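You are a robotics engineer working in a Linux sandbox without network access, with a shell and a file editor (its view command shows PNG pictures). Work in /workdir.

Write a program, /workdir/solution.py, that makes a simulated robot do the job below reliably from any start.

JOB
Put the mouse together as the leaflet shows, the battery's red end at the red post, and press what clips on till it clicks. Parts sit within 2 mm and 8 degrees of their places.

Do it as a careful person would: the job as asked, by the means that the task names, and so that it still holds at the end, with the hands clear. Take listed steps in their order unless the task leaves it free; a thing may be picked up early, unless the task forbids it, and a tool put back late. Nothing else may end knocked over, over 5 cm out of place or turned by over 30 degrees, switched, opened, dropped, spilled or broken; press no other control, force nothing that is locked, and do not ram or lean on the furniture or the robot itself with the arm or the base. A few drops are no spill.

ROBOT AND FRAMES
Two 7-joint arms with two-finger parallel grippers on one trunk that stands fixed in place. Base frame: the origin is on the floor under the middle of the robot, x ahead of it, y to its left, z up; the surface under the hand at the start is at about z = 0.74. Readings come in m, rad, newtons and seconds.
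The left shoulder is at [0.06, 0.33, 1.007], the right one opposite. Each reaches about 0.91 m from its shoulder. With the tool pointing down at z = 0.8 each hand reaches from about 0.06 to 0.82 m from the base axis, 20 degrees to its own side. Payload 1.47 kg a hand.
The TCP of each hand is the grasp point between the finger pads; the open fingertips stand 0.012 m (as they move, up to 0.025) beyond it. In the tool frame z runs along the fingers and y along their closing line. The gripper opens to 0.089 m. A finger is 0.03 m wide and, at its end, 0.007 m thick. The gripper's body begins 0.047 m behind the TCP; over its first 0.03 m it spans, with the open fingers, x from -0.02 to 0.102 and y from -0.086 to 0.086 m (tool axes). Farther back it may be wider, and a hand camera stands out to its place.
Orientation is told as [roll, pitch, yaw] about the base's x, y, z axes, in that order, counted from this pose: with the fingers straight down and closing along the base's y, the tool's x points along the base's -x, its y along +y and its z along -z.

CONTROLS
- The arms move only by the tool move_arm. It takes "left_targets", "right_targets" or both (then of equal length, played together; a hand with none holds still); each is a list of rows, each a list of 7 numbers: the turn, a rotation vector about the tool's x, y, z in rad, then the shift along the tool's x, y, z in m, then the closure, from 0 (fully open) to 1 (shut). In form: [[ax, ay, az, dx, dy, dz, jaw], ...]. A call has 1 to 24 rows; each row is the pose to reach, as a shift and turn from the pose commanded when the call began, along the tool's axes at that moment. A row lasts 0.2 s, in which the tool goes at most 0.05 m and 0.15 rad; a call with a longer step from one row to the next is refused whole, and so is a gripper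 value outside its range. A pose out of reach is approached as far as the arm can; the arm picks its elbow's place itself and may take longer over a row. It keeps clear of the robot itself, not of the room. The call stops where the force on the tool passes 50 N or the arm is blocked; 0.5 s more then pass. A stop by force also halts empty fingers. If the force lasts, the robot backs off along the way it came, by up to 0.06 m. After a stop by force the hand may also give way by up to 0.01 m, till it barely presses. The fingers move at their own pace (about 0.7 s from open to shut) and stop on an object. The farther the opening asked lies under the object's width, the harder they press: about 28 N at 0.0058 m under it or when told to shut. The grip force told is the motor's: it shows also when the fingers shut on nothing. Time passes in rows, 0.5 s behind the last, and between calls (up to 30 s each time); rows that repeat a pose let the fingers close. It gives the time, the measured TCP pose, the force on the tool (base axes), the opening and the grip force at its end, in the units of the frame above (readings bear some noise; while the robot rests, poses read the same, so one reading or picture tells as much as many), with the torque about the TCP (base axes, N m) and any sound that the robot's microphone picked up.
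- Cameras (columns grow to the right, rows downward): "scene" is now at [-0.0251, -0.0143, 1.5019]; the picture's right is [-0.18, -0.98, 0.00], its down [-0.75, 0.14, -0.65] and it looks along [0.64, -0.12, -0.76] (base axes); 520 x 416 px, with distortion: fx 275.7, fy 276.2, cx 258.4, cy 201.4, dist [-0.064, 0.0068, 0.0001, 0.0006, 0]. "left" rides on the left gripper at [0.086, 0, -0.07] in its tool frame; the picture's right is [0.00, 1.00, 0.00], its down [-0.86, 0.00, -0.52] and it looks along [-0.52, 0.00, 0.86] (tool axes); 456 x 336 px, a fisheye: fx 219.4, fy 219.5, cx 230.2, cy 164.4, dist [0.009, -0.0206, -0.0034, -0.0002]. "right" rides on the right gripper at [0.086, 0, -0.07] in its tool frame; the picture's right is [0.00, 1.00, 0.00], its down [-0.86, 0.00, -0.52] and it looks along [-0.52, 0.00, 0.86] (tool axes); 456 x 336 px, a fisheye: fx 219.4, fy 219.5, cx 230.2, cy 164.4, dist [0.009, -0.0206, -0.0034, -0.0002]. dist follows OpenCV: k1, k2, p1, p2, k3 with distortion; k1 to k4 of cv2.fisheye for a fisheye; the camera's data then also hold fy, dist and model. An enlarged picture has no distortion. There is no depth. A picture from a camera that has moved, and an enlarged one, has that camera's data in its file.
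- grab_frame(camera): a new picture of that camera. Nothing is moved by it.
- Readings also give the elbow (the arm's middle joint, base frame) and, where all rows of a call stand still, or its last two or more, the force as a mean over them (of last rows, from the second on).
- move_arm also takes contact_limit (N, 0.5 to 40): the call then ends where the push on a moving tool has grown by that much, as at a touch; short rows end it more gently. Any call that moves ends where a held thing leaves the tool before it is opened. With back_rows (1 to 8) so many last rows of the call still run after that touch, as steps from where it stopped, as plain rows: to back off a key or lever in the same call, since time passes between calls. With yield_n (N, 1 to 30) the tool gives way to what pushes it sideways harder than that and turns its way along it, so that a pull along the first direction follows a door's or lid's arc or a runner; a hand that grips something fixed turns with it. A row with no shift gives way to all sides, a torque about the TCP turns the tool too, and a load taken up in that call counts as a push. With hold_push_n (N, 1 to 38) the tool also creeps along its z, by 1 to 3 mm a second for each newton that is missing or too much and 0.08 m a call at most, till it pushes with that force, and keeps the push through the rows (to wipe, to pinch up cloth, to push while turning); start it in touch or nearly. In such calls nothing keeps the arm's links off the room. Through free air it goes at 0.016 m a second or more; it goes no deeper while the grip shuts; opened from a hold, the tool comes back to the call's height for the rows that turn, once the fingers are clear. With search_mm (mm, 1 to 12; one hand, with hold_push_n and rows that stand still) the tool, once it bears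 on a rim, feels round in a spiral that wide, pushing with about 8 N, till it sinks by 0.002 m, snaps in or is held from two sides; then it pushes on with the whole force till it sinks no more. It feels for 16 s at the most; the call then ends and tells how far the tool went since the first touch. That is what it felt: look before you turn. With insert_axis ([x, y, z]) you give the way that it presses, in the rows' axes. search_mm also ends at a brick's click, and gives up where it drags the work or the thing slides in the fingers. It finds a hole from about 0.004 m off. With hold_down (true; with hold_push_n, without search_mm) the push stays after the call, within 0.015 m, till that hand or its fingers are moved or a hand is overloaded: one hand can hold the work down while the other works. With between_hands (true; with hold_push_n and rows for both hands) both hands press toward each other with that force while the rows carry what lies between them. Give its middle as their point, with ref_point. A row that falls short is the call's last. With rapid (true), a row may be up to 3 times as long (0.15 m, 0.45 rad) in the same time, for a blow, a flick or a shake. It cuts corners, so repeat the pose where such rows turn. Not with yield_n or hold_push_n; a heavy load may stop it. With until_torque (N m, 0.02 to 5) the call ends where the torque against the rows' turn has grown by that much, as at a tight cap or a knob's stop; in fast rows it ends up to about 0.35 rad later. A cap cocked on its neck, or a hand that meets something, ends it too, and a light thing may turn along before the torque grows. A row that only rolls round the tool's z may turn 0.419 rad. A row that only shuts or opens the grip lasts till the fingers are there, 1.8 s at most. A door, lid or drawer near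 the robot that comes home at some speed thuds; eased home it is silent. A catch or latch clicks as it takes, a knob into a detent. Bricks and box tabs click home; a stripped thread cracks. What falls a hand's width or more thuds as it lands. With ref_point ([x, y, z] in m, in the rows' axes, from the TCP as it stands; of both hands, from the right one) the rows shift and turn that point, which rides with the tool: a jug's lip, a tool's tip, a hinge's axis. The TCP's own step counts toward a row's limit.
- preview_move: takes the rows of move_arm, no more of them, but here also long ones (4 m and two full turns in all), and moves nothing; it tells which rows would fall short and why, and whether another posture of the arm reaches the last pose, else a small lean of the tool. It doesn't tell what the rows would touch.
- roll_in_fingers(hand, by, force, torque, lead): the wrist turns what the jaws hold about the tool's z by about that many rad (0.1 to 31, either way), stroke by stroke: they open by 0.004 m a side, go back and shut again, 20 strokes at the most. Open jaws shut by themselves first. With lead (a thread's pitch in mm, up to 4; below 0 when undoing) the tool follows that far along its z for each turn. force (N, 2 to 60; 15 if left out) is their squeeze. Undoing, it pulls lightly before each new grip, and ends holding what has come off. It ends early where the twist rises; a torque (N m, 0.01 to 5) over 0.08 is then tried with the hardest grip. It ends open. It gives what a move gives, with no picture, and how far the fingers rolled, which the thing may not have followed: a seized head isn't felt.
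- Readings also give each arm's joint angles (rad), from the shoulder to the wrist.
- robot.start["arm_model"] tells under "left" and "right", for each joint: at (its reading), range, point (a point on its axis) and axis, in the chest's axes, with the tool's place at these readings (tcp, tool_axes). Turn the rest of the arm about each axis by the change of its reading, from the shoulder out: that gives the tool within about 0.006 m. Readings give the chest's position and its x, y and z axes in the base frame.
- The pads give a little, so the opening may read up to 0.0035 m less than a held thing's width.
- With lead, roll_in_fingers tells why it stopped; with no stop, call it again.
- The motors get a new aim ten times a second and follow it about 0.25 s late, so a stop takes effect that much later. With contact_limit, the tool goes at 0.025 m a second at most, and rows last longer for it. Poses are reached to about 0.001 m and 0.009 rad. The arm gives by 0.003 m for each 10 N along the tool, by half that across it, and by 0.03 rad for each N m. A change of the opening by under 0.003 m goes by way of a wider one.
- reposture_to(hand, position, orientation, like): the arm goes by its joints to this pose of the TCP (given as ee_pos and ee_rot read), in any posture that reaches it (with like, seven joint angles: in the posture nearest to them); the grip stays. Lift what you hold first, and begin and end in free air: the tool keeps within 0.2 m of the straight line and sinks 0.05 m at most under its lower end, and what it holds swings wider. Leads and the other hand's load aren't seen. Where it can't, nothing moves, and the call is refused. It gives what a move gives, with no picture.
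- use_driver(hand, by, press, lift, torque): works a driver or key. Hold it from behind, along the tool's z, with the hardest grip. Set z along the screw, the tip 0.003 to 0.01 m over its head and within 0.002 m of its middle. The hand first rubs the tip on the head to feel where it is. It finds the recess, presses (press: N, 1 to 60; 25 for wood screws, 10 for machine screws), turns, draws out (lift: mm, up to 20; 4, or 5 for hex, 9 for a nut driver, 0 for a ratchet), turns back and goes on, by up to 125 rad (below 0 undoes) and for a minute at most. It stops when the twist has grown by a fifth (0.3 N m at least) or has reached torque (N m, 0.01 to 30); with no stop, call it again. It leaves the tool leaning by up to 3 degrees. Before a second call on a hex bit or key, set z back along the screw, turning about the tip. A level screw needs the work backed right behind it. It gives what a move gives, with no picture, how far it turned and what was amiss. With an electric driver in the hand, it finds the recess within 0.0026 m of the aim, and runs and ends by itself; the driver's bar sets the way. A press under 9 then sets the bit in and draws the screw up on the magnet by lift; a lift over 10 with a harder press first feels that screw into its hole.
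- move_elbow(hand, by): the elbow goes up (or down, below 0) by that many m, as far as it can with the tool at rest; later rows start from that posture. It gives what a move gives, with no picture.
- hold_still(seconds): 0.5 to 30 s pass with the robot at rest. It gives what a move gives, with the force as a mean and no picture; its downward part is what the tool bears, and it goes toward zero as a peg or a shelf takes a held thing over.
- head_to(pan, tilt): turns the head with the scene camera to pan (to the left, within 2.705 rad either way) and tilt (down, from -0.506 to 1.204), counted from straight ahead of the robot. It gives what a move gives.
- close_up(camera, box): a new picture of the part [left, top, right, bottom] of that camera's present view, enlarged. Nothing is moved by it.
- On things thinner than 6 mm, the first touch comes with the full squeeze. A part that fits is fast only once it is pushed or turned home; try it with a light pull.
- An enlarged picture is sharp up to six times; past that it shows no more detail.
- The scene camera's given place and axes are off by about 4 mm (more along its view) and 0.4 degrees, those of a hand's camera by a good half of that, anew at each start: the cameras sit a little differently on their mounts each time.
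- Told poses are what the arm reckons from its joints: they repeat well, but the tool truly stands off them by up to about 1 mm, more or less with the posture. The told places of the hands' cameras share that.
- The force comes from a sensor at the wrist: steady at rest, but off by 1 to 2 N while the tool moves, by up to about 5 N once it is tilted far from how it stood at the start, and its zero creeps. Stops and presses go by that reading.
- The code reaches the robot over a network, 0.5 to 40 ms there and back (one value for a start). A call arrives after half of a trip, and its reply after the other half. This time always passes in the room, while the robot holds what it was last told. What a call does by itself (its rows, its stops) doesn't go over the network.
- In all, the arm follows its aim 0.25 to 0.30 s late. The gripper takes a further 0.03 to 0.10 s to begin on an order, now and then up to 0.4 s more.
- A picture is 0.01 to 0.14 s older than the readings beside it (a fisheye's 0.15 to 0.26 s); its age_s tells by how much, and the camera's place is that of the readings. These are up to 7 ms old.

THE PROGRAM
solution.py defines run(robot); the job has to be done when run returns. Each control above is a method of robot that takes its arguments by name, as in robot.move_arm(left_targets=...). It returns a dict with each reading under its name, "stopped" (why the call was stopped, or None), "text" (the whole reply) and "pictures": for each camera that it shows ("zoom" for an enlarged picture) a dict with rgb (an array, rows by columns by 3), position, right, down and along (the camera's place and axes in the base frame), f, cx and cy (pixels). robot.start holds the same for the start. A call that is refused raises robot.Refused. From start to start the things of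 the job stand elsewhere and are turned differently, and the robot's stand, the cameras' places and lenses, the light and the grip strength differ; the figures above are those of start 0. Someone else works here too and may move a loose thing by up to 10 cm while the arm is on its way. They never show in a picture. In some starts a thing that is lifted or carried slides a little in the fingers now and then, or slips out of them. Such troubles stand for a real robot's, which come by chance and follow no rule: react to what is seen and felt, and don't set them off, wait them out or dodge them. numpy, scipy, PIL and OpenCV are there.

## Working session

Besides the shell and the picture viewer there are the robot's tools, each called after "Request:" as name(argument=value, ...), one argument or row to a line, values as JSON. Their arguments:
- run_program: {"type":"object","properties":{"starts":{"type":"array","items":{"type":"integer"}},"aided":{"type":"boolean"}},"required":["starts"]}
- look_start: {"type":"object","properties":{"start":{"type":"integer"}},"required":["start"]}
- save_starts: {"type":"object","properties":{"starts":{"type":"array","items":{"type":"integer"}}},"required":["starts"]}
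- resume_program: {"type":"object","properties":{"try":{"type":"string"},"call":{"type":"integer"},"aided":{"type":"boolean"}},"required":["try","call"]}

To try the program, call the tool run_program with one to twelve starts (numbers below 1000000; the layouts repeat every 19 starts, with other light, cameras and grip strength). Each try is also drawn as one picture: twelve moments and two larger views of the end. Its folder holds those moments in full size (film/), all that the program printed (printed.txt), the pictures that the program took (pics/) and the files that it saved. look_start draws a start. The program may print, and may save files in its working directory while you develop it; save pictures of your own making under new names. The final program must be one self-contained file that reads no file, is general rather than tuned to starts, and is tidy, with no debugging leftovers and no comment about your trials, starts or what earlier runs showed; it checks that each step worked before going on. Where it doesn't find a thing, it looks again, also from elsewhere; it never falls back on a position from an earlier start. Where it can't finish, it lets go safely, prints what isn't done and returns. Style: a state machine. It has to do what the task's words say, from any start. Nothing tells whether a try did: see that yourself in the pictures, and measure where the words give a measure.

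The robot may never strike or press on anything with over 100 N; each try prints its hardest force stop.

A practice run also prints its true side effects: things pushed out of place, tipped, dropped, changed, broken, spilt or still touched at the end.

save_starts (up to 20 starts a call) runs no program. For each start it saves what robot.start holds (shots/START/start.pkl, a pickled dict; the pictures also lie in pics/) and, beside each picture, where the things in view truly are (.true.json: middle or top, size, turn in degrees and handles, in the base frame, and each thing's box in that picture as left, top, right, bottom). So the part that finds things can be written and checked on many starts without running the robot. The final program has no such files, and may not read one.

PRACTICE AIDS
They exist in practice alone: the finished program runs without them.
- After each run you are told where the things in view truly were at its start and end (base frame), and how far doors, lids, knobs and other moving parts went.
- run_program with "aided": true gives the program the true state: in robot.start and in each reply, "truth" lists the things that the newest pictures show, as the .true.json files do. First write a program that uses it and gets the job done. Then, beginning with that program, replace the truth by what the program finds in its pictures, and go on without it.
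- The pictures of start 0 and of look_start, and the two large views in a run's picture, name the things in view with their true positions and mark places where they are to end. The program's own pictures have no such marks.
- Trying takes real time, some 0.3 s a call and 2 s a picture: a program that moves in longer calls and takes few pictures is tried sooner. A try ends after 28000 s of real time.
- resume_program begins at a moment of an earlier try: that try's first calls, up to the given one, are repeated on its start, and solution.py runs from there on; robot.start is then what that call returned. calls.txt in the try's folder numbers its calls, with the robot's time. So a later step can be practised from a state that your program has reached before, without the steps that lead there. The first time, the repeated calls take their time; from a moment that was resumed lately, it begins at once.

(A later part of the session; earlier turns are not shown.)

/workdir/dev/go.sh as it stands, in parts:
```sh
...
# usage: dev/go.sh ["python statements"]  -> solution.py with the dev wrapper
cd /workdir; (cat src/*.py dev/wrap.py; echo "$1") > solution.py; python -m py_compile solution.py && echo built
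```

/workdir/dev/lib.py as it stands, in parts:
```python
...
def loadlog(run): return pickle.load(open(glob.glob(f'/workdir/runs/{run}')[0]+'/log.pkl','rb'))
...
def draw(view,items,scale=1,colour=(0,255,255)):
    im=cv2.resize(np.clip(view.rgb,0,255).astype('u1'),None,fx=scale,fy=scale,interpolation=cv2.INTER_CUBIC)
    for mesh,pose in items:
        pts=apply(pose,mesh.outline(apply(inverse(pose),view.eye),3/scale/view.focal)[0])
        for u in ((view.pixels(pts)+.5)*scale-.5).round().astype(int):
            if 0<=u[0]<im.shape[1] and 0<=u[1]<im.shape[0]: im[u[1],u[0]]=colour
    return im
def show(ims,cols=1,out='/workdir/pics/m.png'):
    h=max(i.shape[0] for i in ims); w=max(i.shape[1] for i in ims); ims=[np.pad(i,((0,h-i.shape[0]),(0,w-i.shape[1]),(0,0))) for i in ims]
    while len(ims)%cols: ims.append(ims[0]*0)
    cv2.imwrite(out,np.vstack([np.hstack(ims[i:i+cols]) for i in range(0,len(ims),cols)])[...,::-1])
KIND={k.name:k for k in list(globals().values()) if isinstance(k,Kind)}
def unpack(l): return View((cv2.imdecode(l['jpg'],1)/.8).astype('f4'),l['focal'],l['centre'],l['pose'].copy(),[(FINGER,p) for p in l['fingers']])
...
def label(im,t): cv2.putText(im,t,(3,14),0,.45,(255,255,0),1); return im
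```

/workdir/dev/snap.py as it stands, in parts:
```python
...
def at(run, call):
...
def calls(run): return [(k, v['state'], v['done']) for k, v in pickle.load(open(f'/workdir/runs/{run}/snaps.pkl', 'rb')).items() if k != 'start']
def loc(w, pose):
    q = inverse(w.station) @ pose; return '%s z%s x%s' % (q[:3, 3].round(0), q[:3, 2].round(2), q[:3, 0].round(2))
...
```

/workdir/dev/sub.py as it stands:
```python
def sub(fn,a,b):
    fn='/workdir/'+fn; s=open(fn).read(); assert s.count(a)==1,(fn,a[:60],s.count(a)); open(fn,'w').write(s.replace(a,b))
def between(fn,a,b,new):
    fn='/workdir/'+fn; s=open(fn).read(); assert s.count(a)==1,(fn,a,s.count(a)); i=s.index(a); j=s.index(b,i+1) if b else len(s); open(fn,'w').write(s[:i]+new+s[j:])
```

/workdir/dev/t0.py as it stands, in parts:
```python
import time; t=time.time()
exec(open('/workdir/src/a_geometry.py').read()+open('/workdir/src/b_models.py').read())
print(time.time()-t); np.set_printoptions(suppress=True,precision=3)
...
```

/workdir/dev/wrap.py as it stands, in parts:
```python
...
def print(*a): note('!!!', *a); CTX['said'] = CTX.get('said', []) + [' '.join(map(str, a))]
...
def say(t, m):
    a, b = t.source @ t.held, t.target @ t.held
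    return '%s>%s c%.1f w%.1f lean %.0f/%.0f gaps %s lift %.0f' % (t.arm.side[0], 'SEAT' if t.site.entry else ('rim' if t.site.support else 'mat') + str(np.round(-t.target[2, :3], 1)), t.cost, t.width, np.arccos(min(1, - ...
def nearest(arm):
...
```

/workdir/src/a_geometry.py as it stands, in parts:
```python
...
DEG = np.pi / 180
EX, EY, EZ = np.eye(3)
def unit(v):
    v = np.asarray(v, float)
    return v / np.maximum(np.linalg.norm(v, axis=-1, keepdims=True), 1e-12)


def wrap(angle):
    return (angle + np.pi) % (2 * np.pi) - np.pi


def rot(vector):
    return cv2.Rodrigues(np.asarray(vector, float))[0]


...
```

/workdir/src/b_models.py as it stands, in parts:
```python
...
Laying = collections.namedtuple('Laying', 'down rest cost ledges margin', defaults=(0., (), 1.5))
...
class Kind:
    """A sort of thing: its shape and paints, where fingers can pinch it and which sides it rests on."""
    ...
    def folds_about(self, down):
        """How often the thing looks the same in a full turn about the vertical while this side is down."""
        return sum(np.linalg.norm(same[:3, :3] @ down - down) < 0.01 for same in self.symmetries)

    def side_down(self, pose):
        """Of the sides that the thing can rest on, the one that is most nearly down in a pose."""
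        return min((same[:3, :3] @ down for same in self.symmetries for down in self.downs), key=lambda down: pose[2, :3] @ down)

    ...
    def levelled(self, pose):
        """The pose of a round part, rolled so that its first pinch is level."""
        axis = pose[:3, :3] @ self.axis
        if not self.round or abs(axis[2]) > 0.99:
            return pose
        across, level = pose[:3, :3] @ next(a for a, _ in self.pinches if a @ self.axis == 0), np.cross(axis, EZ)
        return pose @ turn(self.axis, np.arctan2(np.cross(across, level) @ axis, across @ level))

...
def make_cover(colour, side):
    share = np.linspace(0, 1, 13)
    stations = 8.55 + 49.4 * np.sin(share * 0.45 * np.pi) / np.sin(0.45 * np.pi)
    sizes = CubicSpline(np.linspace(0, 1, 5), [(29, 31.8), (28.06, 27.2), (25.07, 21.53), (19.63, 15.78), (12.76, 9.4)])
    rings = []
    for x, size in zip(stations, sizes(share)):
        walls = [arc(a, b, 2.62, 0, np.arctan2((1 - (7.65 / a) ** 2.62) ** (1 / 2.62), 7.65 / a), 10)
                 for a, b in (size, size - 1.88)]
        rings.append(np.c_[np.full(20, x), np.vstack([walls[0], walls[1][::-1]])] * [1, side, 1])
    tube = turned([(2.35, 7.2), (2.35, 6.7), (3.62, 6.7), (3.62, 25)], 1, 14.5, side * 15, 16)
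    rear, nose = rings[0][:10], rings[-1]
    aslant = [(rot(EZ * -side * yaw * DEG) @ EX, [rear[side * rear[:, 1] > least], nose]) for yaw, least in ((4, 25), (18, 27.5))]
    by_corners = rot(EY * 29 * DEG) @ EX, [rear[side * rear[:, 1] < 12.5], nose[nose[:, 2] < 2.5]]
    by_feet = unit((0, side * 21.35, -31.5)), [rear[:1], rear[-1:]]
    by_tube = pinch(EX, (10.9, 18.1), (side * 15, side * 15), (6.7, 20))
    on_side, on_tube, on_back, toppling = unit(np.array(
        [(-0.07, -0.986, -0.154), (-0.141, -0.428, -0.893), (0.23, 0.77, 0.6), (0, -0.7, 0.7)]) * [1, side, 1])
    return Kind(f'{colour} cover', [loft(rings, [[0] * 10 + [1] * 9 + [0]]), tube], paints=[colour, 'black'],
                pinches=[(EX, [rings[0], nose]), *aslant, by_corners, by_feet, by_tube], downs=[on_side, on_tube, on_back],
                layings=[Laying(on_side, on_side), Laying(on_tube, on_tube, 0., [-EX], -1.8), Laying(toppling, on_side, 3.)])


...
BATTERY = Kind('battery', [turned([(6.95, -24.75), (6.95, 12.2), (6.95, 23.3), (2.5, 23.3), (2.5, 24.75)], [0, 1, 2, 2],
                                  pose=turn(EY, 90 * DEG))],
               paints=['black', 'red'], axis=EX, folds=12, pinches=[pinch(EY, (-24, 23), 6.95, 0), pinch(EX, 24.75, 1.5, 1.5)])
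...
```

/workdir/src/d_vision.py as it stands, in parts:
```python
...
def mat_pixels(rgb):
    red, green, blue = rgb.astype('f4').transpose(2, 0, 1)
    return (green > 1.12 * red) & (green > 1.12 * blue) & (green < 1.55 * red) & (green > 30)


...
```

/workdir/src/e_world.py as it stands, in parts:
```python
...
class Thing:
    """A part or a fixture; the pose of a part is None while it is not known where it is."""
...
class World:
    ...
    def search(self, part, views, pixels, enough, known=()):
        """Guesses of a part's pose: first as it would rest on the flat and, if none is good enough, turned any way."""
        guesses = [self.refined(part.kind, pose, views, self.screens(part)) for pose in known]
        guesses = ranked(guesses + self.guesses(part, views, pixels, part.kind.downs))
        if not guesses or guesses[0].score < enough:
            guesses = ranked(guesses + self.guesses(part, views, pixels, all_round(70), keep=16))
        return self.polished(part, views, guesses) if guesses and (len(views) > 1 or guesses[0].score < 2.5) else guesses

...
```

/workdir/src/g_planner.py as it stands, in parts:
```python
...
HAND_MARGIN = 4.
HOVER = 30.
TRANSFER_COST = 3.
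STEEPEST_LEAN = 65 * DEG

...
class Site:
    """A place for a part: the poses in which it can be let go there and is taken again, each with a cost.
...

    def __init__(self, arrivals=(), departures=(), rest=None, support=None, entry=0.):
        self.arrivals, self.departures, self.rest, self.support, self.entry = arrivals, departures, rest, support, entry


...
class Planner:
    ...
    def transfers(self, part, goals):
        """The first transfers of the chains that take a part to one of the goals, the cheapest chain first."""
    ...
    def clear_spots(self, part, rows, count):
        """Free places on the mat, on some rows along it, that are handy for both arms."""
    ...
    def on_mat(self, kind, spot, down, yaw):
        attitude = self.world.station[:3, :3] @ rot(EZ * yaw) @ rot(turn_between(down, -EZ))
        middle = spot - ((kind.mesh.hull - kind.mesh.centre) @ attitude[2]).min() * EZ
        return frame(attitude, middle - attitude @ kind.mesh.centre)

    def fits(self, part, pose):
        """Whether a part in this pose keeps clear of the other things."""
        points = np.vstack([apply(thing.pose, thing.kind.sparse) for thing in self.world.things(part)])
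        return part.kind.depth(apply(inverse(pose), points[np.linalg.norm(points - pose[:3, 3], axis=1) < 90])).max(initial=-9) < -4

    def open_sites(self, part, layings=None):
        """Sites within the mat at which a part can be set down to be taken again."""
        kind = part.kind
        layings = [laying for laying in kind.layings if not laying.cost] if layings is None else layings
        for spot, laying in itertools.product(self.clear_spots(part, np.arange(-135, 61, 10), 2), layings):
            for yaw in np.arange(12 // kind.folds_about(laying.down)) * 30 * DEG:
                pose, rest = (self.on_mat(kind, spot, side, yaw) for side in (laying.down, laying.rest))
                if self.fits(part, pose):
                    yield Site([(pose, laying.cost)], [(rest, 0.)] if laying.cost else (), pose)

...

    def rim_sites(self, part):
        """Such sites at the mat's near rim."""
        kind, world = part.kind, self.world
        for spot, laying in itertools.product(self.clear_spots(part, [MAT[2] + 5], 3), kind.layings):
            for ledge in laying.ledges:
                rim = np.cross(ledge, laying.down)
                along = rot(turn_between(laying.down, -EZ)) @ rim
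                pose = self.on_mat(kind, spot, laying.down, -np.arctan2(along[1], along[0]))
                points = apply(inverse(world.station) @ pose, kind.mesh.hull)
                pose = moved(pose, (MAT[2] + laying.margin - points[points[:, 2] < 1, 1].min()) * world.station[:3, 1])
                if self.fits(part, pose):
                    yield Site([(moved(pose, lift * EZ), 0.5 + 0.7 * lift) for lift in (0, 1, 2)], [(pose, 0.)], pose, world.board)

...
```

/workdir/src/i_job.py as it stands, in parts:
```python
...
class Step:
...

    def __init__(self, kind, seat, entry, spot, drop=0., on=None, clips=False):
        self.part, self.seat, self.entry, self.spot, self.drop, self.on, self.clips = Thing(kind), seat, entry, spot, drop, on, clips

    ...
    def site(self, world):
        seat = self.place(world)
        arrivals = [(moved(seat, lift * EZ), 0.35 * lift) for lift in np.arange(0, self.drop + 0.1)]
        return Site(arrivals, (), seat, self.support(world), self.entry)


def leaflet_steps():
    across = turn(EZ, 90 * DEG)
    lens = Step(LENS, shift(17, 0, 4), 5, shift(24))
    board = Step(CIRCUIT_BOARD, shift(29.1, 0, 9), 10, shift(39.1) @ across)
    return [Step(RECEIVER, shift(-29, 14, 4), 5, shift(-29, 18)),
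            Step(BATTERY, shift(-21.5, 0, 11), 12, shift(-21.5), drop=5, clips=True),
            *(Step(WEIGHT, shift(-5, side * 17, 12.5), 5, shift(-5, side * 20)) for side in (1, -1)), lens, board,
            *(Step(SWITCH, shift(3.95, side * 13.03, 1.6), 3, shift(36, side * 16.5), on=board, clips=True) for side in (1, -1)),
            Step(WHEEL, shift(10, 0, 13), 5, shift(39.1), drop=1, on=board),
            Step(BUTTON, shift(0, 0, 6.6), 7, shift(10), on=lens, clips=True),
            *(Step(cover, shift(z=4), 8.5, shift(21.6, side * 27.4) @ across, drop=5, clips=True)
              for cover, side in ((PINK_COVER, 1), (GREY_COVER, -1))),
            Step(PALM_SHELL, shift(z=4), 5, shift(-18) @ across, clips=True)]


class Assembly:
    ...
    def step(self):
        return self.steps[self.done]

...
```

```bash
cd /workdir && grep -B1 "does not sit in the fingers" runs/026_start16/notes.txt runs/026_start7/notes.txt | grep sight | cut -c40-150; python - <<'EOF'
exec(open('/workdir/dev/lib.py').read())
ims=[]
for run,tag,name in (('026_start16','11 carry','grey cover'),('026_start7','4 carry','lens')):
    L=loadlog(run); S=[l for l in L if l['tag']==tag and l['fit'][0]==name]
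    for l in S[-4:] if name!='lens' else S[:2]:
        v=unpack(l); ims.append(label(draw(v,[(KIND[name].mesh,l['fit'][1])],330/v.rgb.shape[1]),str(l['call'])))
show(ims,3)
EOF
sed -n '/^def slide/,/^def attitudes/p' src/d_vision.py
```

```text
ight 11 carry grey cover score -1.7 shift [ 0.01 -0.01 -0.1 ] turn [ 0.01 -0.29  0.02] open 52.1
ight 11 carry grey cover score -0.5 shift [-0.07 -0.04 -0.37] turn [ 0.23 -0.55 -0.12] open 51.7
ight 11 carry grey cover score -0.3 shift [ 0.03  0.11 -0.45] turn [ 0.02 -0.8  -0.09] open 52.1
ght 4 carry lens score -1.5 shift [-0.16 -0.16 -0.31] turn [-0.02  0.31 -0.12] open 9.9
def slide(view, mesh, pose, screens, reach):
    """The shift across the line of sight, up to so many millimetres, that lays the mesh's edges best on the picture's."""
    middle = apply(pose, mesh.centre)
    zoom = min(1., 20 / reach / view.scale(middle))
    crop = view.cropped((view.size - 1) / 2, zoom, int(view.size.max() * zoom / 2))
    points, tangents, _ = mesh.outline(apply(inverse(pose), view.eye), 2 / crop.focal)
    shown = view.shows(apply(pose, points), screens)
    if not shown.any():
        return np.zeros(3)
    pixels, normals = crop.project(pose, points[shown], tangents[shown])
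    steps = int(reach * crop.scale(middle)) + 1
    maps = np.pad(crop.edge_maps(), ((0, 0), (steps + 1, steps + 1), (steps + 1, steps + 1)))
    windows = np.lib.stride_tricks.sliding_window_view(maps, (2 * steps + 1, 2 * steps + 1), (1, 2))
    x, y = np.round(pixels).astype(int).T + 1
    scores = np.tensordot(shares(2 * pixels, normals), windows[sixteenths(normals) % 8, y, x], 1)
    row, column = divmod(scores.argmax(), 2 * steps + 1)
    return view.pose[:3, :2] @ (np.array([column, row]) - steps) / crop.scale(middle)


def robust_step(rows, offsets, strengths, spreads, drift, width):
    """The change of the unknowns that explains most offsets; each unknown has a spread and has drifted already."""
    change, stiffness = np.zeros(len(spreads)), np.asarray(spreads, float) ** -2
    for widening in (3, 2, 1.4, 1, 1, 1):
        weights = strengths / (1 + ((offsets - rows @ change) / (width * widening)) ** 2) ** 2 / 4
        change = np.linalg.solve(rows.T @ (rows * weights[:, None]) + np.diag(stiffness),
                                 rows.T @ (weights * offsets) - stiffness * drift)
    return change


def fit(mesh, pose, views, play, reaches, screens=(), paints=(), axes=np.eye(3), wobble=0.1):
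    """Moves a pose until the mesh's edges lie on those of the pictures.

    The play tells how far it may shift along the axes and turn about them; each camera may be off by the wobble.
    """
    spreads = np.r_[play, np.full(3 * len(views), wobble)]
    drift = np.zeros(len(spreads))
    for reach in reaches:
        middle, found = apply(pose, mesh.centre), []
        for k, view in enumerate(views):
            own = slice(6 + 3 * k, 9 + 3 * k)
            trace = view.trace(mesh, moved(pose, drift[own]), screens, reach, paints)
            if trace is not None:
                rows = np.zeros((len(trace.points), len(spreads)))
                rows[:, own] = view.sensitivity(trace)
                rows[:, :6] = np.c_[rows[:, own] @ axes, np.cross(trace.points - middle, rows[:, own]) @ axes]
                found.append((rows, trace.offsets, trace.strengths * trace.shares))
        if not found:
            break
        change = robust_step(*map(np.concatenate, zip(*found)), spreads, drift, 0.3 * reach)
        pose, drift = moved(twisted(pose, axes @ change[3:6], middle), axes @ change[:3]), drift + change
    return pose


def judge(kind, pose, views, screens=()):
    """How well the pictures bear a pose out: 2 and more for a part in plain view, below 0 where it is not."""
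    score = 0.
    for view in views:
        trace = view.trace(kind.mesh, pose, screens, 3, kind.paints)
        if trace is None:
            continue
        scale = view.scale(apply(pose, kind.mesh.centre))
        edges = trace.strengths * np.exp(-0.5 * (trace.offsets / max(0.9, 0.25 * scale)) ** 2)
        edges *= sampled(view.telling, trace.pixels[None])[0]
        score += credit(edges) @ trace.shares * 4 / scale / kind.mesh.radius
        for point, normal, name in kind.marks:
            spot = apply(pose, [point])
            if (view.eye - spot[0]) @ pose[:3, :3] @ normal >= 0 and view.shows(spot, screens)[0]:
                score += 2 * sampled(view.paint(name), view.pixels(spot)[None])[0, 0] - 1
    return Guess(pose, score / len(views))


def attitudes(kind, downs):
```

View /workdir/pics/m.png

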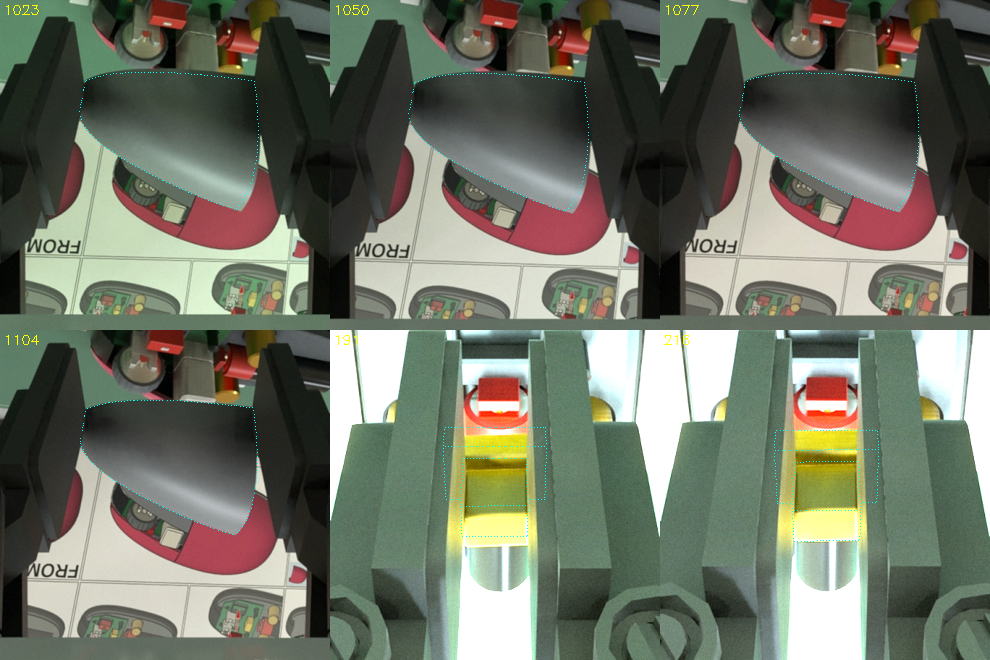

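```bash
cd /workdir && python - <<'EOF'
import re,glob,numpy as np
for d in sorted(glob.glob('/workdir/runs/026*')):
    out=[]
    for l in open(d+'/notes.txt'):
        m=re.search(r'sight (\d+) carry (.*) score (\S+) shift \[(.*)\] turn \[(.*)\] open',l)
        if m and m[2] not in('base','project board') and not (m[2] in('circuit board','lens') and m[1] in '6789' and not(m[1]=='4')):
            s,t=np.array(m[4].split(),float),np.array(m[5].split(),float)
            if np.abs(s).max()>1.2 or np.abs(t).max()>3 or float(m[3])<0.3: out.append('%s %s s%s t%s'%(m[1],m[3],s.round(1),t.round(0)))
    print(d.split('start')[1],*out[:9],sep=' | ')
EOF
sed -n 1,16p src/d_vision.py; ls runs/026_start7/pics | wc -l; python - <<'EOF'
exec(open('/workdir/dev/lib.py').read())
import json
G={}
for f in sorted(glob.glob('/workdir/runs/026_start7/pics/*zoom*.png')):
    rgb=cv2.imread(f)[...,::-1]; m=mat_pixels(rgb)
    if m.mean()>.08 and rgb.shape[0]==rgb.shape[1]: G.setdefault(0,[]).append(np.median(rgb[m],axis=0))
g=np.array(G[0]); print(len(g),np.percentile(g,[0,3,10,25,50,75,90,100],axis=0))
EOF
```

```text
1
10 | 11 3.3 s[ 0.1 -0.1 -0.7] t[ 0. -4. -1.] | 12 -0.4 s[ 0.3 -0.   0.4] t[ 0.  3. -0.] | 12 0.1 s[ 0.2 -0.1  0.4] t[ 0. -0.  0.] | 12 -0.4 s[ 0.  -0.   0.3] t[ 0. -0.  0.] | 12 -0.2 s[ 0.1 -0.   0.5] t[ 0. -0.  0.] | 12 -0.2 s[ 0.  -0.1  0.4] t[ 0. -0.  0.] | 12 -0.1 s[ 0.1 -0.   0.4] t[ 0. -0.  0.] | 12 -0.2 s[ 0.1 -0.   0.5] t[ 0. -0.  0.] | 12 -0.1 s[-0.1 -0.   0.2] t[0. 0. 0.]
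11 | 10 3.0 s[ 0.3 -0.1 -0.1] t[-0. -4.  0.]
13
14
16 | 9 4.1 s[-0.3  0.1 -0. ] t[-0. -3.  0.] | 11 -1.7 s[ 0.  -0.  -0.1] t[ 0. -0.  0.] | 11 -0.5 s[-0.1 -0.  -0.4] t[ 0. -1. -0.] | 11 -0.3 s[ 0.   0.1 -0.4] t[ 0. -1. -0.]
18 | 9 3.0 s[-0.2  0.2 -0.8] t[ 0. -3.  0.]
3 | 6 3.8 s[-0.1  0.1  0.4] t[0. 3. 0.]
5 | 11 2.6 s[-0.1 -0.2 -0.4] t[ 0. -4. -1.]
7 | 4 -1.5 s[-0.2 -0.2 -0.3] t[-0.  0. -0.] | 7 1.9 s[-0.1  0.3 -0. ] t[ 0.  7. -0.] | 10 2.8 s[ 0.5 -0.1  0.1] t[ 0. -5.  0.] | 10 3.0 s[0.6 0.  0.4] t[-1. -4.  0.]
8 | 10 3.3 s[0.  0.2 0.8] t[ 1. -3. -1.]
9


# ---------------------------------------------------------------- pictures

MAT_COLOUR = np.array([96., 125., 103.])
COARSE_RADIUS, COARSE_REACH = 20, 14

Trace = collections.namedtuple('Trace', 'points pixels normals offsets strengths shares')
Guess = collections.namedtuple('Guess', 'pose score')


def mat_pixels(rgb):
    red, green, blue = rgb.astype('f4').transpose(2, 0, 1)
    return (green > 1.12 * red) & (green > 1.12 * blue) & (green < 1.55 * red) & (green > 30)


482
209 [[ 40.    45.    34.  ]
 [ 70.48  89.72  66.24]
 [ 77.   100.8   75.  ]
 [ 84.   108.    82.  ]
 [ 90.   117.    88.  ]
 [ 96.   125.    95.  ]
 [102.   133.4  102.  ]
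 [118.   155.   117.  ]]
```

```bash
cd /workdir && python - <<'EOF'
exec(open('/workdir/dev/sub.py').read())
# --- covers
between('src/b_models.py',"    aslant = [","    by_corners","""    aslant = [(rot(EZ * -side * yaw * DEG) @ EX, [rear[side * rear[:, 1] > least], nose[side * nose[:, 1] < most]])
              for yaw, least, most in ((4, 25, 13), (18, 27.5, 9.5), (21, 27.5, 9.5))]
""")
between('src/b_models.py',"    on_side, on_tube, on_back, toppling","    return Kind(f'{colour}","""    on_side, on_tube, on_back = unit(np.array([(-0.07, -0.986, -0.154), (-0.141, -0.428, -0.893), (0.23, 0.77, 0.6)]) * [1, side, 1])
    toppling = [Laying(np.array([0, side * np.cos(roll * DEG), np.sin(roll * DEG)]), rest, cost)
                for roll, rest, cost in ((150, on_side, 3), (143, on_side, 6), (-74, on_tube, 3), (-68, on_tube, 6))]
""")
sub('src/b_models.py',"Laying(toppling, on_side, 3.)]","*toppling]")
# --- planner
sub('src/g_planner.py',"STEEPEST_LEAN = 65 * DEG","STEEPEST_LEAN = 76 * DEG\nCLEAR_OF_MAT = 5.  # the entry height of a site on the mat")
sub('src/g_planner.py',"rest=None, support=None, entry=0.):","rest=None, support=None, entry=CLEAR_OF_MAT):")
between('src/g_planner.py',"    def open_sites","    def rim_sites",'''    def sites_at(self, part, spots, layings):
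        kind = part.kind
        for spot, laying in itertools.product(spots, layings):
            for yaw in np.arange(12 // kind.folds_about(laying.down)) * 30 * DEG:
                pose, rest = (self.on_mat(kind, spot, side, yaw) for side in (laying.down, laying.rest))
                if self.fits(part, pose):
                    yield Site([(pose, laying.cost)], [(rest, 0.)] if laying.cost else (), pose)

    def open_sites(self, part):
        """Sites within the mat at which a part can be set down to be taken again."""
        return self.sites_at(part, self.clear_spots(part, MAT_ROWS, 2), [laying for laying in part.kind.layings if not laying.cost])

    def other_sites(self, part):
        """Such sites with the other sides down that the part can rest on, and those where it topples over."""
        kind, pose, spots = part.kind, part.kind.levelled(part.pose), self.clear_spots(part, MAT_ROWS, 2)
        layings = [Laying(down, down) for down in kind.downs if all(down @ laying.down < 0.99 for laying in kind.layings)]
        if -pose[2, :3] @ kind.side_down(pose) < 0.99:
            layings.append(Laying(-pose[2, :3], kind.side_down(pose), 4.))
        toppling = [laying for laying in kind.layings if laying.cost and laying.rest @ kind.side_down(pose) < 0.5]
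        yield from self.sites_at(part, spots, layings)
        yield from self.sites_at(part, [spots[0], *self.clear_spots(part, MAT_ROWS[:1], 2)], toppling)

''')
sub('src/g_planner.py',"HOVER = 30.","HOVER = 30.\nMAT_ROWS = np.arange(-135, 61, 10)")
sub('src/i_job.py',"0.35 * lift) for lift in np.arange(0, self.drop + 0.1)]","0.15 * lift) for lift in self.lifts]")
sub('src/i_job.py',"spot, drop=0., on=None, clips=False):","spot, lifts=(0,), on=None, clips=False):")
sub('src/i_job.py',"self.spot, self.drop, self.on, self.clips = Thing(kind), seat, entry, spot, drop, on, clips","self.spot, self.lifts, self.on, self.clips = Thing(kind), seat, entry, spot, lifts, on, clips")
sub('src/i_job.py',"drop=5, clips=True),","lifts=range(6), clips=True),")
sub('src/i_job.py',"drop=1, on=board","lifts=(0, 1), on=board")
sub('src/i_job.py',"drop=5, clips=True)\n","lifts=(4, 5, 6), clips=True)\n")
sub('dev/wrap.py',"'SEAT' if t.site.entry else","'SEAT' if t.site is m.site else")
EOF
python dev/t7.py 11,8,1,16 10 11; cat > /tmp/a.py <<'EOF'
exec(open('/workdir/dev/snap.py').read())
for run,done,j in (('026_start8',10,-2),('026_start11',10,-2)):
    cs=[k for k,s,d in calls(run) if d==done and s=='locate']; m=at(run,cs[j]); p=m.part.pose; t0=time.time()
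    ts=m.planner.transfers(m.part,[m.step.site(m.world)]); print(run,loc(m.world,p),-p[2,:3],'%.0fs'%(time.time()-t0))
    for t in ts[:4]: a,b=t.source@t.held,t.target@t.held; print('  ',t.arm.side,'c%.1f w%.1f'%(t.cost,t.width),-t.target[2,:3],np.arccos(-a[2,2])/DEG//1,np.arccos(-b[2,2])/DEG//1,loc(m.world,b))
EOF
python /tmp/a.py
```

```text
11 10 pink c 14s r>mat[-0.1-1.-0.2] c20 w50 9/9 g3.0,3.0^0 | r>S c13 w58 70/31 g3.0,1.0^6
11 11 grey c 152s r>mat[0.2-0.80.6] c33 w7 30/22 g1.4,3.0^0 | l>mat[-0.-0.4-0.9] c26 w7 69/38 g3.0,3.0^0 | r>S c10 w53 37/10 g3.0,1.0^6
8 10 pink c 27s r>mat[-0.4-0.9-0.2] c26 w53 31/31 g2.0,3.0^0 | r>S c13 w58 70/31 g3.0,1.0^6
8 11 grey c 15s r>rim[-0.10.4-0.9] c21 w50 53/7 g3.0,1.0^0 | r>S c10 w53 37/10 g3.0,1.0^6
1 10 pink c 14s r>mat[-0.1-1.-0.2] c20 w50 9/9 g2.0,3.0^0 | r>S c13 w58 70/31 g3.0,1.0^6
1 11 grey c 15s r>mat[-0.10.4-0.9] c19 w53 4/53 g1.0,3.0^0 | r>S c10 w53 37/10 g3.0,1.0^6
16 10 pink c 16s r>mat[-0.1-1.-0.2] c20 w50 9/9 g3.0,3.0^0 | r>S c13 w58 70/31 g3.0,1.0^6
16 11 grey c 33s r>mat[-0.11.-0.2] c29 w58 40/40 g3.0,3.0^0 | r>rim[-0.10.4-0.9] c20 w50 1/54 g3.0,2.0^0 | r>S c10 w53 37/10 g3.0,1.0^6
026_start8 [  44. -136.   36.] z[ 0.08  0.71 -0.7 ] x[ 0.91 -0.34 -0.25] [0.25 0.67 0.7 ] 64s
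   right c28.8 w53.2 [0.23 0.77 0.6 ] 4.0 3.0 [  75. -141.   27.] z[-0.03  0.05 -1.  ] x[-0.7   0.72  0.06]
   left c28.9 w53.2 [0.23 0.77 0.6 ] 4.0 3.0 [  75. -141.   27.] z[-0.03  0.05 -1.  ] x[-0.7   0.72  0.06]
   right c29.0 w53.2 [0.23 0.77 0.6 ] 14.0 6.0 [  80. -146.   26.] z[ 0.1  -0.07 -0.99] x[-0.69  0.71 -0.12]
   left c29.1 w53.2 [0.23 0.77 0.6 ] 4.0 3.0 [  75. -141.   27.] z[-0.03  0.05 -1.  ] x[ 0.7  -0.72 -0.06]
026_start11 [ -76. -113.   35.] z[ 0.58  0.55 -0.6 ] x[ 0.54 -0.81 -0.23] [0.23 0.77 0.6 ] 63s
   right c27.3 w7.2 [-0.   -0.87  0.5 ] 72.0 39.0 [ -42. -103.   28.] z[-0.56 -0.32 -0.77] x[ 0.66  0.38 -0.64]
   right c28.6 w53.2 [-0.  -0.8  0.6] 73.0 34.0 [ -38. -121.   33.] z[-0.53 -0.19 -0.83] x[ 0.56  0.66 -0.51]
   left c28.9 w53.2 [0.23 0.77 0.6 ] 3.0 3.0 [-212. -138.   27.] z[-0.05  0.03 -1.  ] x[-0.96  0.27  0.06]
   right c28.9 w53.2 [0.23 0.77 0.6 ] 3.0 3.0 [-212. -138.   27.] z[-0.05  0.03 -1.  ] x[-0.96  0.27  0.06]
```

```bash
cd /workdir && awk '/=== step 1 /{f=1} f' runs/026_start14/notes.txt | cut -c8-130 | grep -v "not where" | awk 'NR<=26 || 0' | tail -21; sed -n '/^def hot_spots/,/^def match/p' src/d_vision.py
```

```text
   call 89 stopped: stopped in row 14 (left hand): the held thing left the tool; the commanded pose is now the measured one
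!!! carry: left arm: stopped in row 14 (left hand): the held thing left the tool; the commanded pose is now the measured on
  NOT located battery {2: -0.8} [-22.9    3.94  11.73] e[ -7.1 -11.6 138.1] gap 0.00
  located battery {2: 1.9} [-89.76  36.1    6.95] e[-180.     0.   171.7] gap 0.00
  located microswitch {2: 6.7} [-118.89   28.96    0.  ] e[  0.   -0.  -98.9] gap 0.00
  plan l>mat[-0.  0. -1.] c11.8 w13.9 lean 0/0 gaps [3.0, 3.0] lift 0
    sight 1 take battery score 3.2 shift [ 0.01 -0.01  0.11] turn [-0.01 -0.1   0.13] open 20.5
      free  126 miss [0.47 0.03 0.12] F [-0.2 -0.1  0.1] 4.0 floor 1.5
    sight 1 carry battery score 1.4 shift [ 0.09  0.02 -0.5 ] turn [ 0.   -0.19  0.01] open 14.0
      free  136 miss [-0.06  0.06  1.62] F [ 0.1 -0.1  2.3] 4.0 floor 1.6
  located battery {2: 2.0} [ 89.72 -95.87   6.95] e[-180.    -0.    59.8] gap 0.00
  plan l>SEAT c7.3 w13.9 lean 0/0 gaps [3.0, 1.4] lift 5
    sight 1 take battery score 2.8 shift [-0.1   0.26  0.03] turn [-0.03  0.02  0.5 ] open 20.0
      free  151 miss [-0.01 -0.06 -0.49] F [-0.2 -0.   0.2] 4.0 floor 0.7
    sight 1 carry battery score 1.5 shift [-0.11  0.06  0.  ] turn [-0.01 -0.42 -0.17] open 14.0
    sight 1 carry base score 5.6 shift [-0.25  0.21  0.01] turn [-0.02  0.02 -0.08] open 14.0
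      free  160 miss [0.33 0.22 0.95] F [ 0.  -0.5  1.7] 4.0 floor 11.1 finger 1.2 base [12.6 14.4 12.7] box3
      free  161 miss [0.33 0.12 0.95] F [ 0.2 -0.2  1.8] 5.0 floor 11.1 finger 1.2 base [12.6 14.4 12.7] box3
  inspected {2: 1.2, 3: 1.0} [1.19 0.48 5.02] [-0.01 -3.55 -1.51]
      touch 175 miss [-0.01  0.29  6.44] F [0.2 0.  0.9] 4.0 floor 22.3
   call 176 heard 'snap'
def hot_spots(kind, view, scale, mask, count):
    """Pixels where a part's paint stands out or meets with edges of more than one direction."""
    size = 0.45 * kind.mesh.radius * scale
    shrink = min(1., 3 / size)

    def soft(image, sigma=size):
        return blurred(cv2.resize(image * mask, None, fx=shrink, fy=shrink, interpolation=cv2.INTER_AREA), sigma * shrink)

    straight, slanted = view.gradients()
    square = np.hypot(straight, slanted) + 1e-6
    edges = view.strength(np.sqrt(square)) * view.telling
    corners = np.maximum(soft(edges) - np.hypot(soft(edges * straight / square), soft(edges * slanted / square)), 0)
    paint = np.max([view.paint(name) for name in kind.paints], 0)
    own = np.max([view.paint(name) for name in kind.paints if name != 'black'], 0)
    spots = []
    for heat in ((soft(own) - 0.7 * soft(own, 3 * size)) * corners ** 0.2, soft(paint) * corners ** 0.7):
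        rows, columns = np.nonzero((heat == cv2.dilate(heat, np.ones((5, 5)))) & (heat > 0.005))
        order = np.argsort(-heat[rows, columns])[:count]
        spots += [spot for spot in (np.c_[columns, rows][order] + 0.5) / shrink - 0.5
                  if all(np.linalg.norm(spot - other) > 0.6 * size for other in spots)]
    return spots


def match(kind, view, pixel, floor, turns):
```

```bash
cd /workdir && awk '/call 176 heard/{f=1} f' runs/026_start14/notes.txt | cut -c8-130 | head -9; python - <<'EOF'
exec(open('/workdir/dev/lib.py').read())
L=loadlog('026_start14'); I=[i for i,l in enumerate(L) if l['tag']=='1 check']; print(I, [ (t['name'],t['centre'],t['yaw'],t['tilt']) for t in L[I[-1]]['truth'] if 'batt' in t['name'] or 'base' in t['name']])
show([label(draw(unpack(L[i]),[(BATTERY.mesh,L[i]['fit'][1])],0.75),str(i)) for i in I[-3:]],3)
EOF
```

```text
   call 176 heard 'snap'
      free  176 miss [-0.01  0.79  3.54] F [-0.4 -0.3  4.4] 8.0 floor 18.1
  inspected {2: 1.0, 3: 1.2} [ 1.6   0.53 -0.56] [-0.01 -4.19 -1.78]
      free  189 miss [-0.01  0.34  2.34] F [-0.7 -1.1  3.1] 4.0 floor 18.2
      free  190 miss [0.19 1.14 3.34] F [-0.7 -0.6  4. ] 8.0 floor 17.9 finger 2.4 receiver [-34.5  11.   20.3] box1
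      free  191 miss [0.19 1.44 4.64] F [-1.1 -1.1  5.9] 14.0 floor 17.4 finger 2.1 receiver [-33.6  11.   17.7] box1
      free  192 miss [0.19 1.64 7.04] F [-1.7 -1.5  8.8] 22.0 floor 17.4 finger 1.8 receiver [-33.6  11.   17.7] box1
  inspected {2: 0.9, 3: 1.1} [ 1.55  0.54 -1.44] [-0.01 -4.78 -1.11]
      free  205 miss [0.04 0.04 1.54] F [ 0.  -0.6  1.9] 4.0 floor 17.3
[38, 39, 40, 41, 42, 43, 44, 45, 46, 47, 48] [('mouse battery', [0.667, 0.023, 0.762], -90.0, 87), ('black mouse base', [0.667, 0.002, 0.761], -90.0, 0)]
```

View /workdir/pics/m.png

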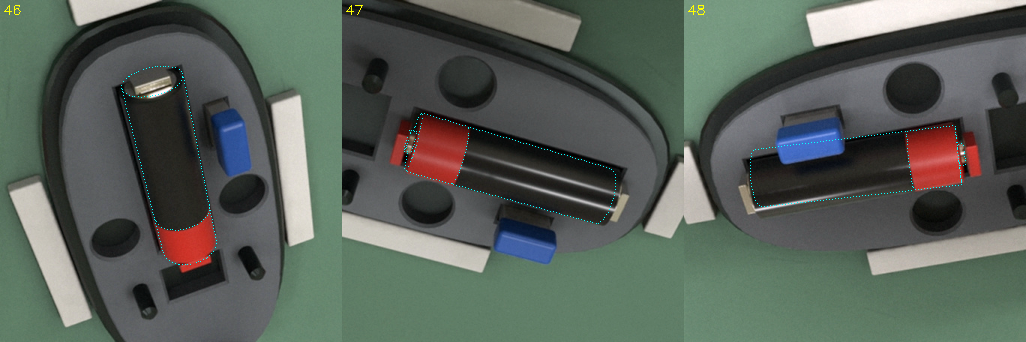

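```bash
cd /workdir && python - <<'EOF'
exec(open('/workdir/dev/lib.py').read())
def rel(T):
    b=[t for t in T if 'base' in t['name']]
    if not b: return 'nobase'
    b=b[0]; R=rot(EZ*b['yaw']*DEG); return 'base %s y%s t%s '%(b['centre'],b['yaw'],b['tilt'])+' '.join('%s%s t%s'%(t['name'].split()[0]+t['name'].split()[-1][0],((np.array(t['centre'])-b['centre'])@R*1000).round(),t['tilt']) for t in T if 'cover' in t['name'] or 'palm' in t['name'])
for s in (1,3,7,16,10):
    L=loadlog('026_start%d'%s); S=[l for l in L if l.get('truth') and l['tag'].startswith(('12','11 check'))]
    for l in ([S[-1]] if s!=10 else [S[0]]+S[5:14:2]): print(s,l['tag'],l['call'],rel(l['truth']))
EOF
```

```text
1 12 check 520 base [0.667, -0.099, 0.762] y-89.0 t2 pinkc[32. 18. 12.] t2 greyc[ 33. -18.  12.] t2 pinks[-27.   0.  11.] t2
3 12 check 668 base [0.668, 0.001, 0.762] y-90.0 t2 pinkc[33. 18. 12.] t2 greyc[ 33. -19.  12.] t2 pinks[-26.   0.  11.] t2
7 12 check 1007 base [0.667, 0.001, 0.761] y-90.0 t0 pinkc[32. 18. 10.] t0 greyc[ 32. -18.  10.] t0 pinks[-27.   0.  11.] t0
16 12 check 1158 base [0.667, -0.048, 0.761] y-90.0 t0 pinkc[33. 19. 10.] t0 greyc[ 33. -18.  10.] t0 pinks[-26.   0.  11.] t0
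10 11 check 674 base [0.667, 0.002, 0.761] y-89.0 t0 pinkc[32. 18. 10.] t0 greyc[ 33. -19.  11.] t0 pinks[258.  44.   7.] t0
10 12 locate 692 base [0.667, 0.002, 0.761] y-89.0 t0 pinkc[32. 18. 10.] t0 greyc[ 33. -19.  10.] t0 pinks[258.  44.   7.] t0
10 12 carry 702 base [0.667, 0.002, 0.761] y-89.0 t0 pinkc[32. 18. 10.] t0 greyc[ 33. -19.  10.] t0 pinks[-25.  -1.  46.] t1
10 12 carry 714 base [0.667, 0.002, 0.761] y-90.0 t0 pinkc[33. 19. 10.] t0 greyc[ 33. -18.  10.] t0 pinks[-27.  -1.  44.] t3
10 12 carry 727 base [0.667, 0.0, 0.786] y-89.0 t7 pinkc[34. 18.  6.] t7 greyc[ 34. -19.   6.] t7 pinks[-24.   0.  15.] t7
10 12 locate 740 base [0.725, -0.279, 0.761] y-68.0 t0 pinkc[33. 18. 10.] t0 greyc[ 33. -19.  10.] t0 pinks[-26.  -0.  11.] t0
```

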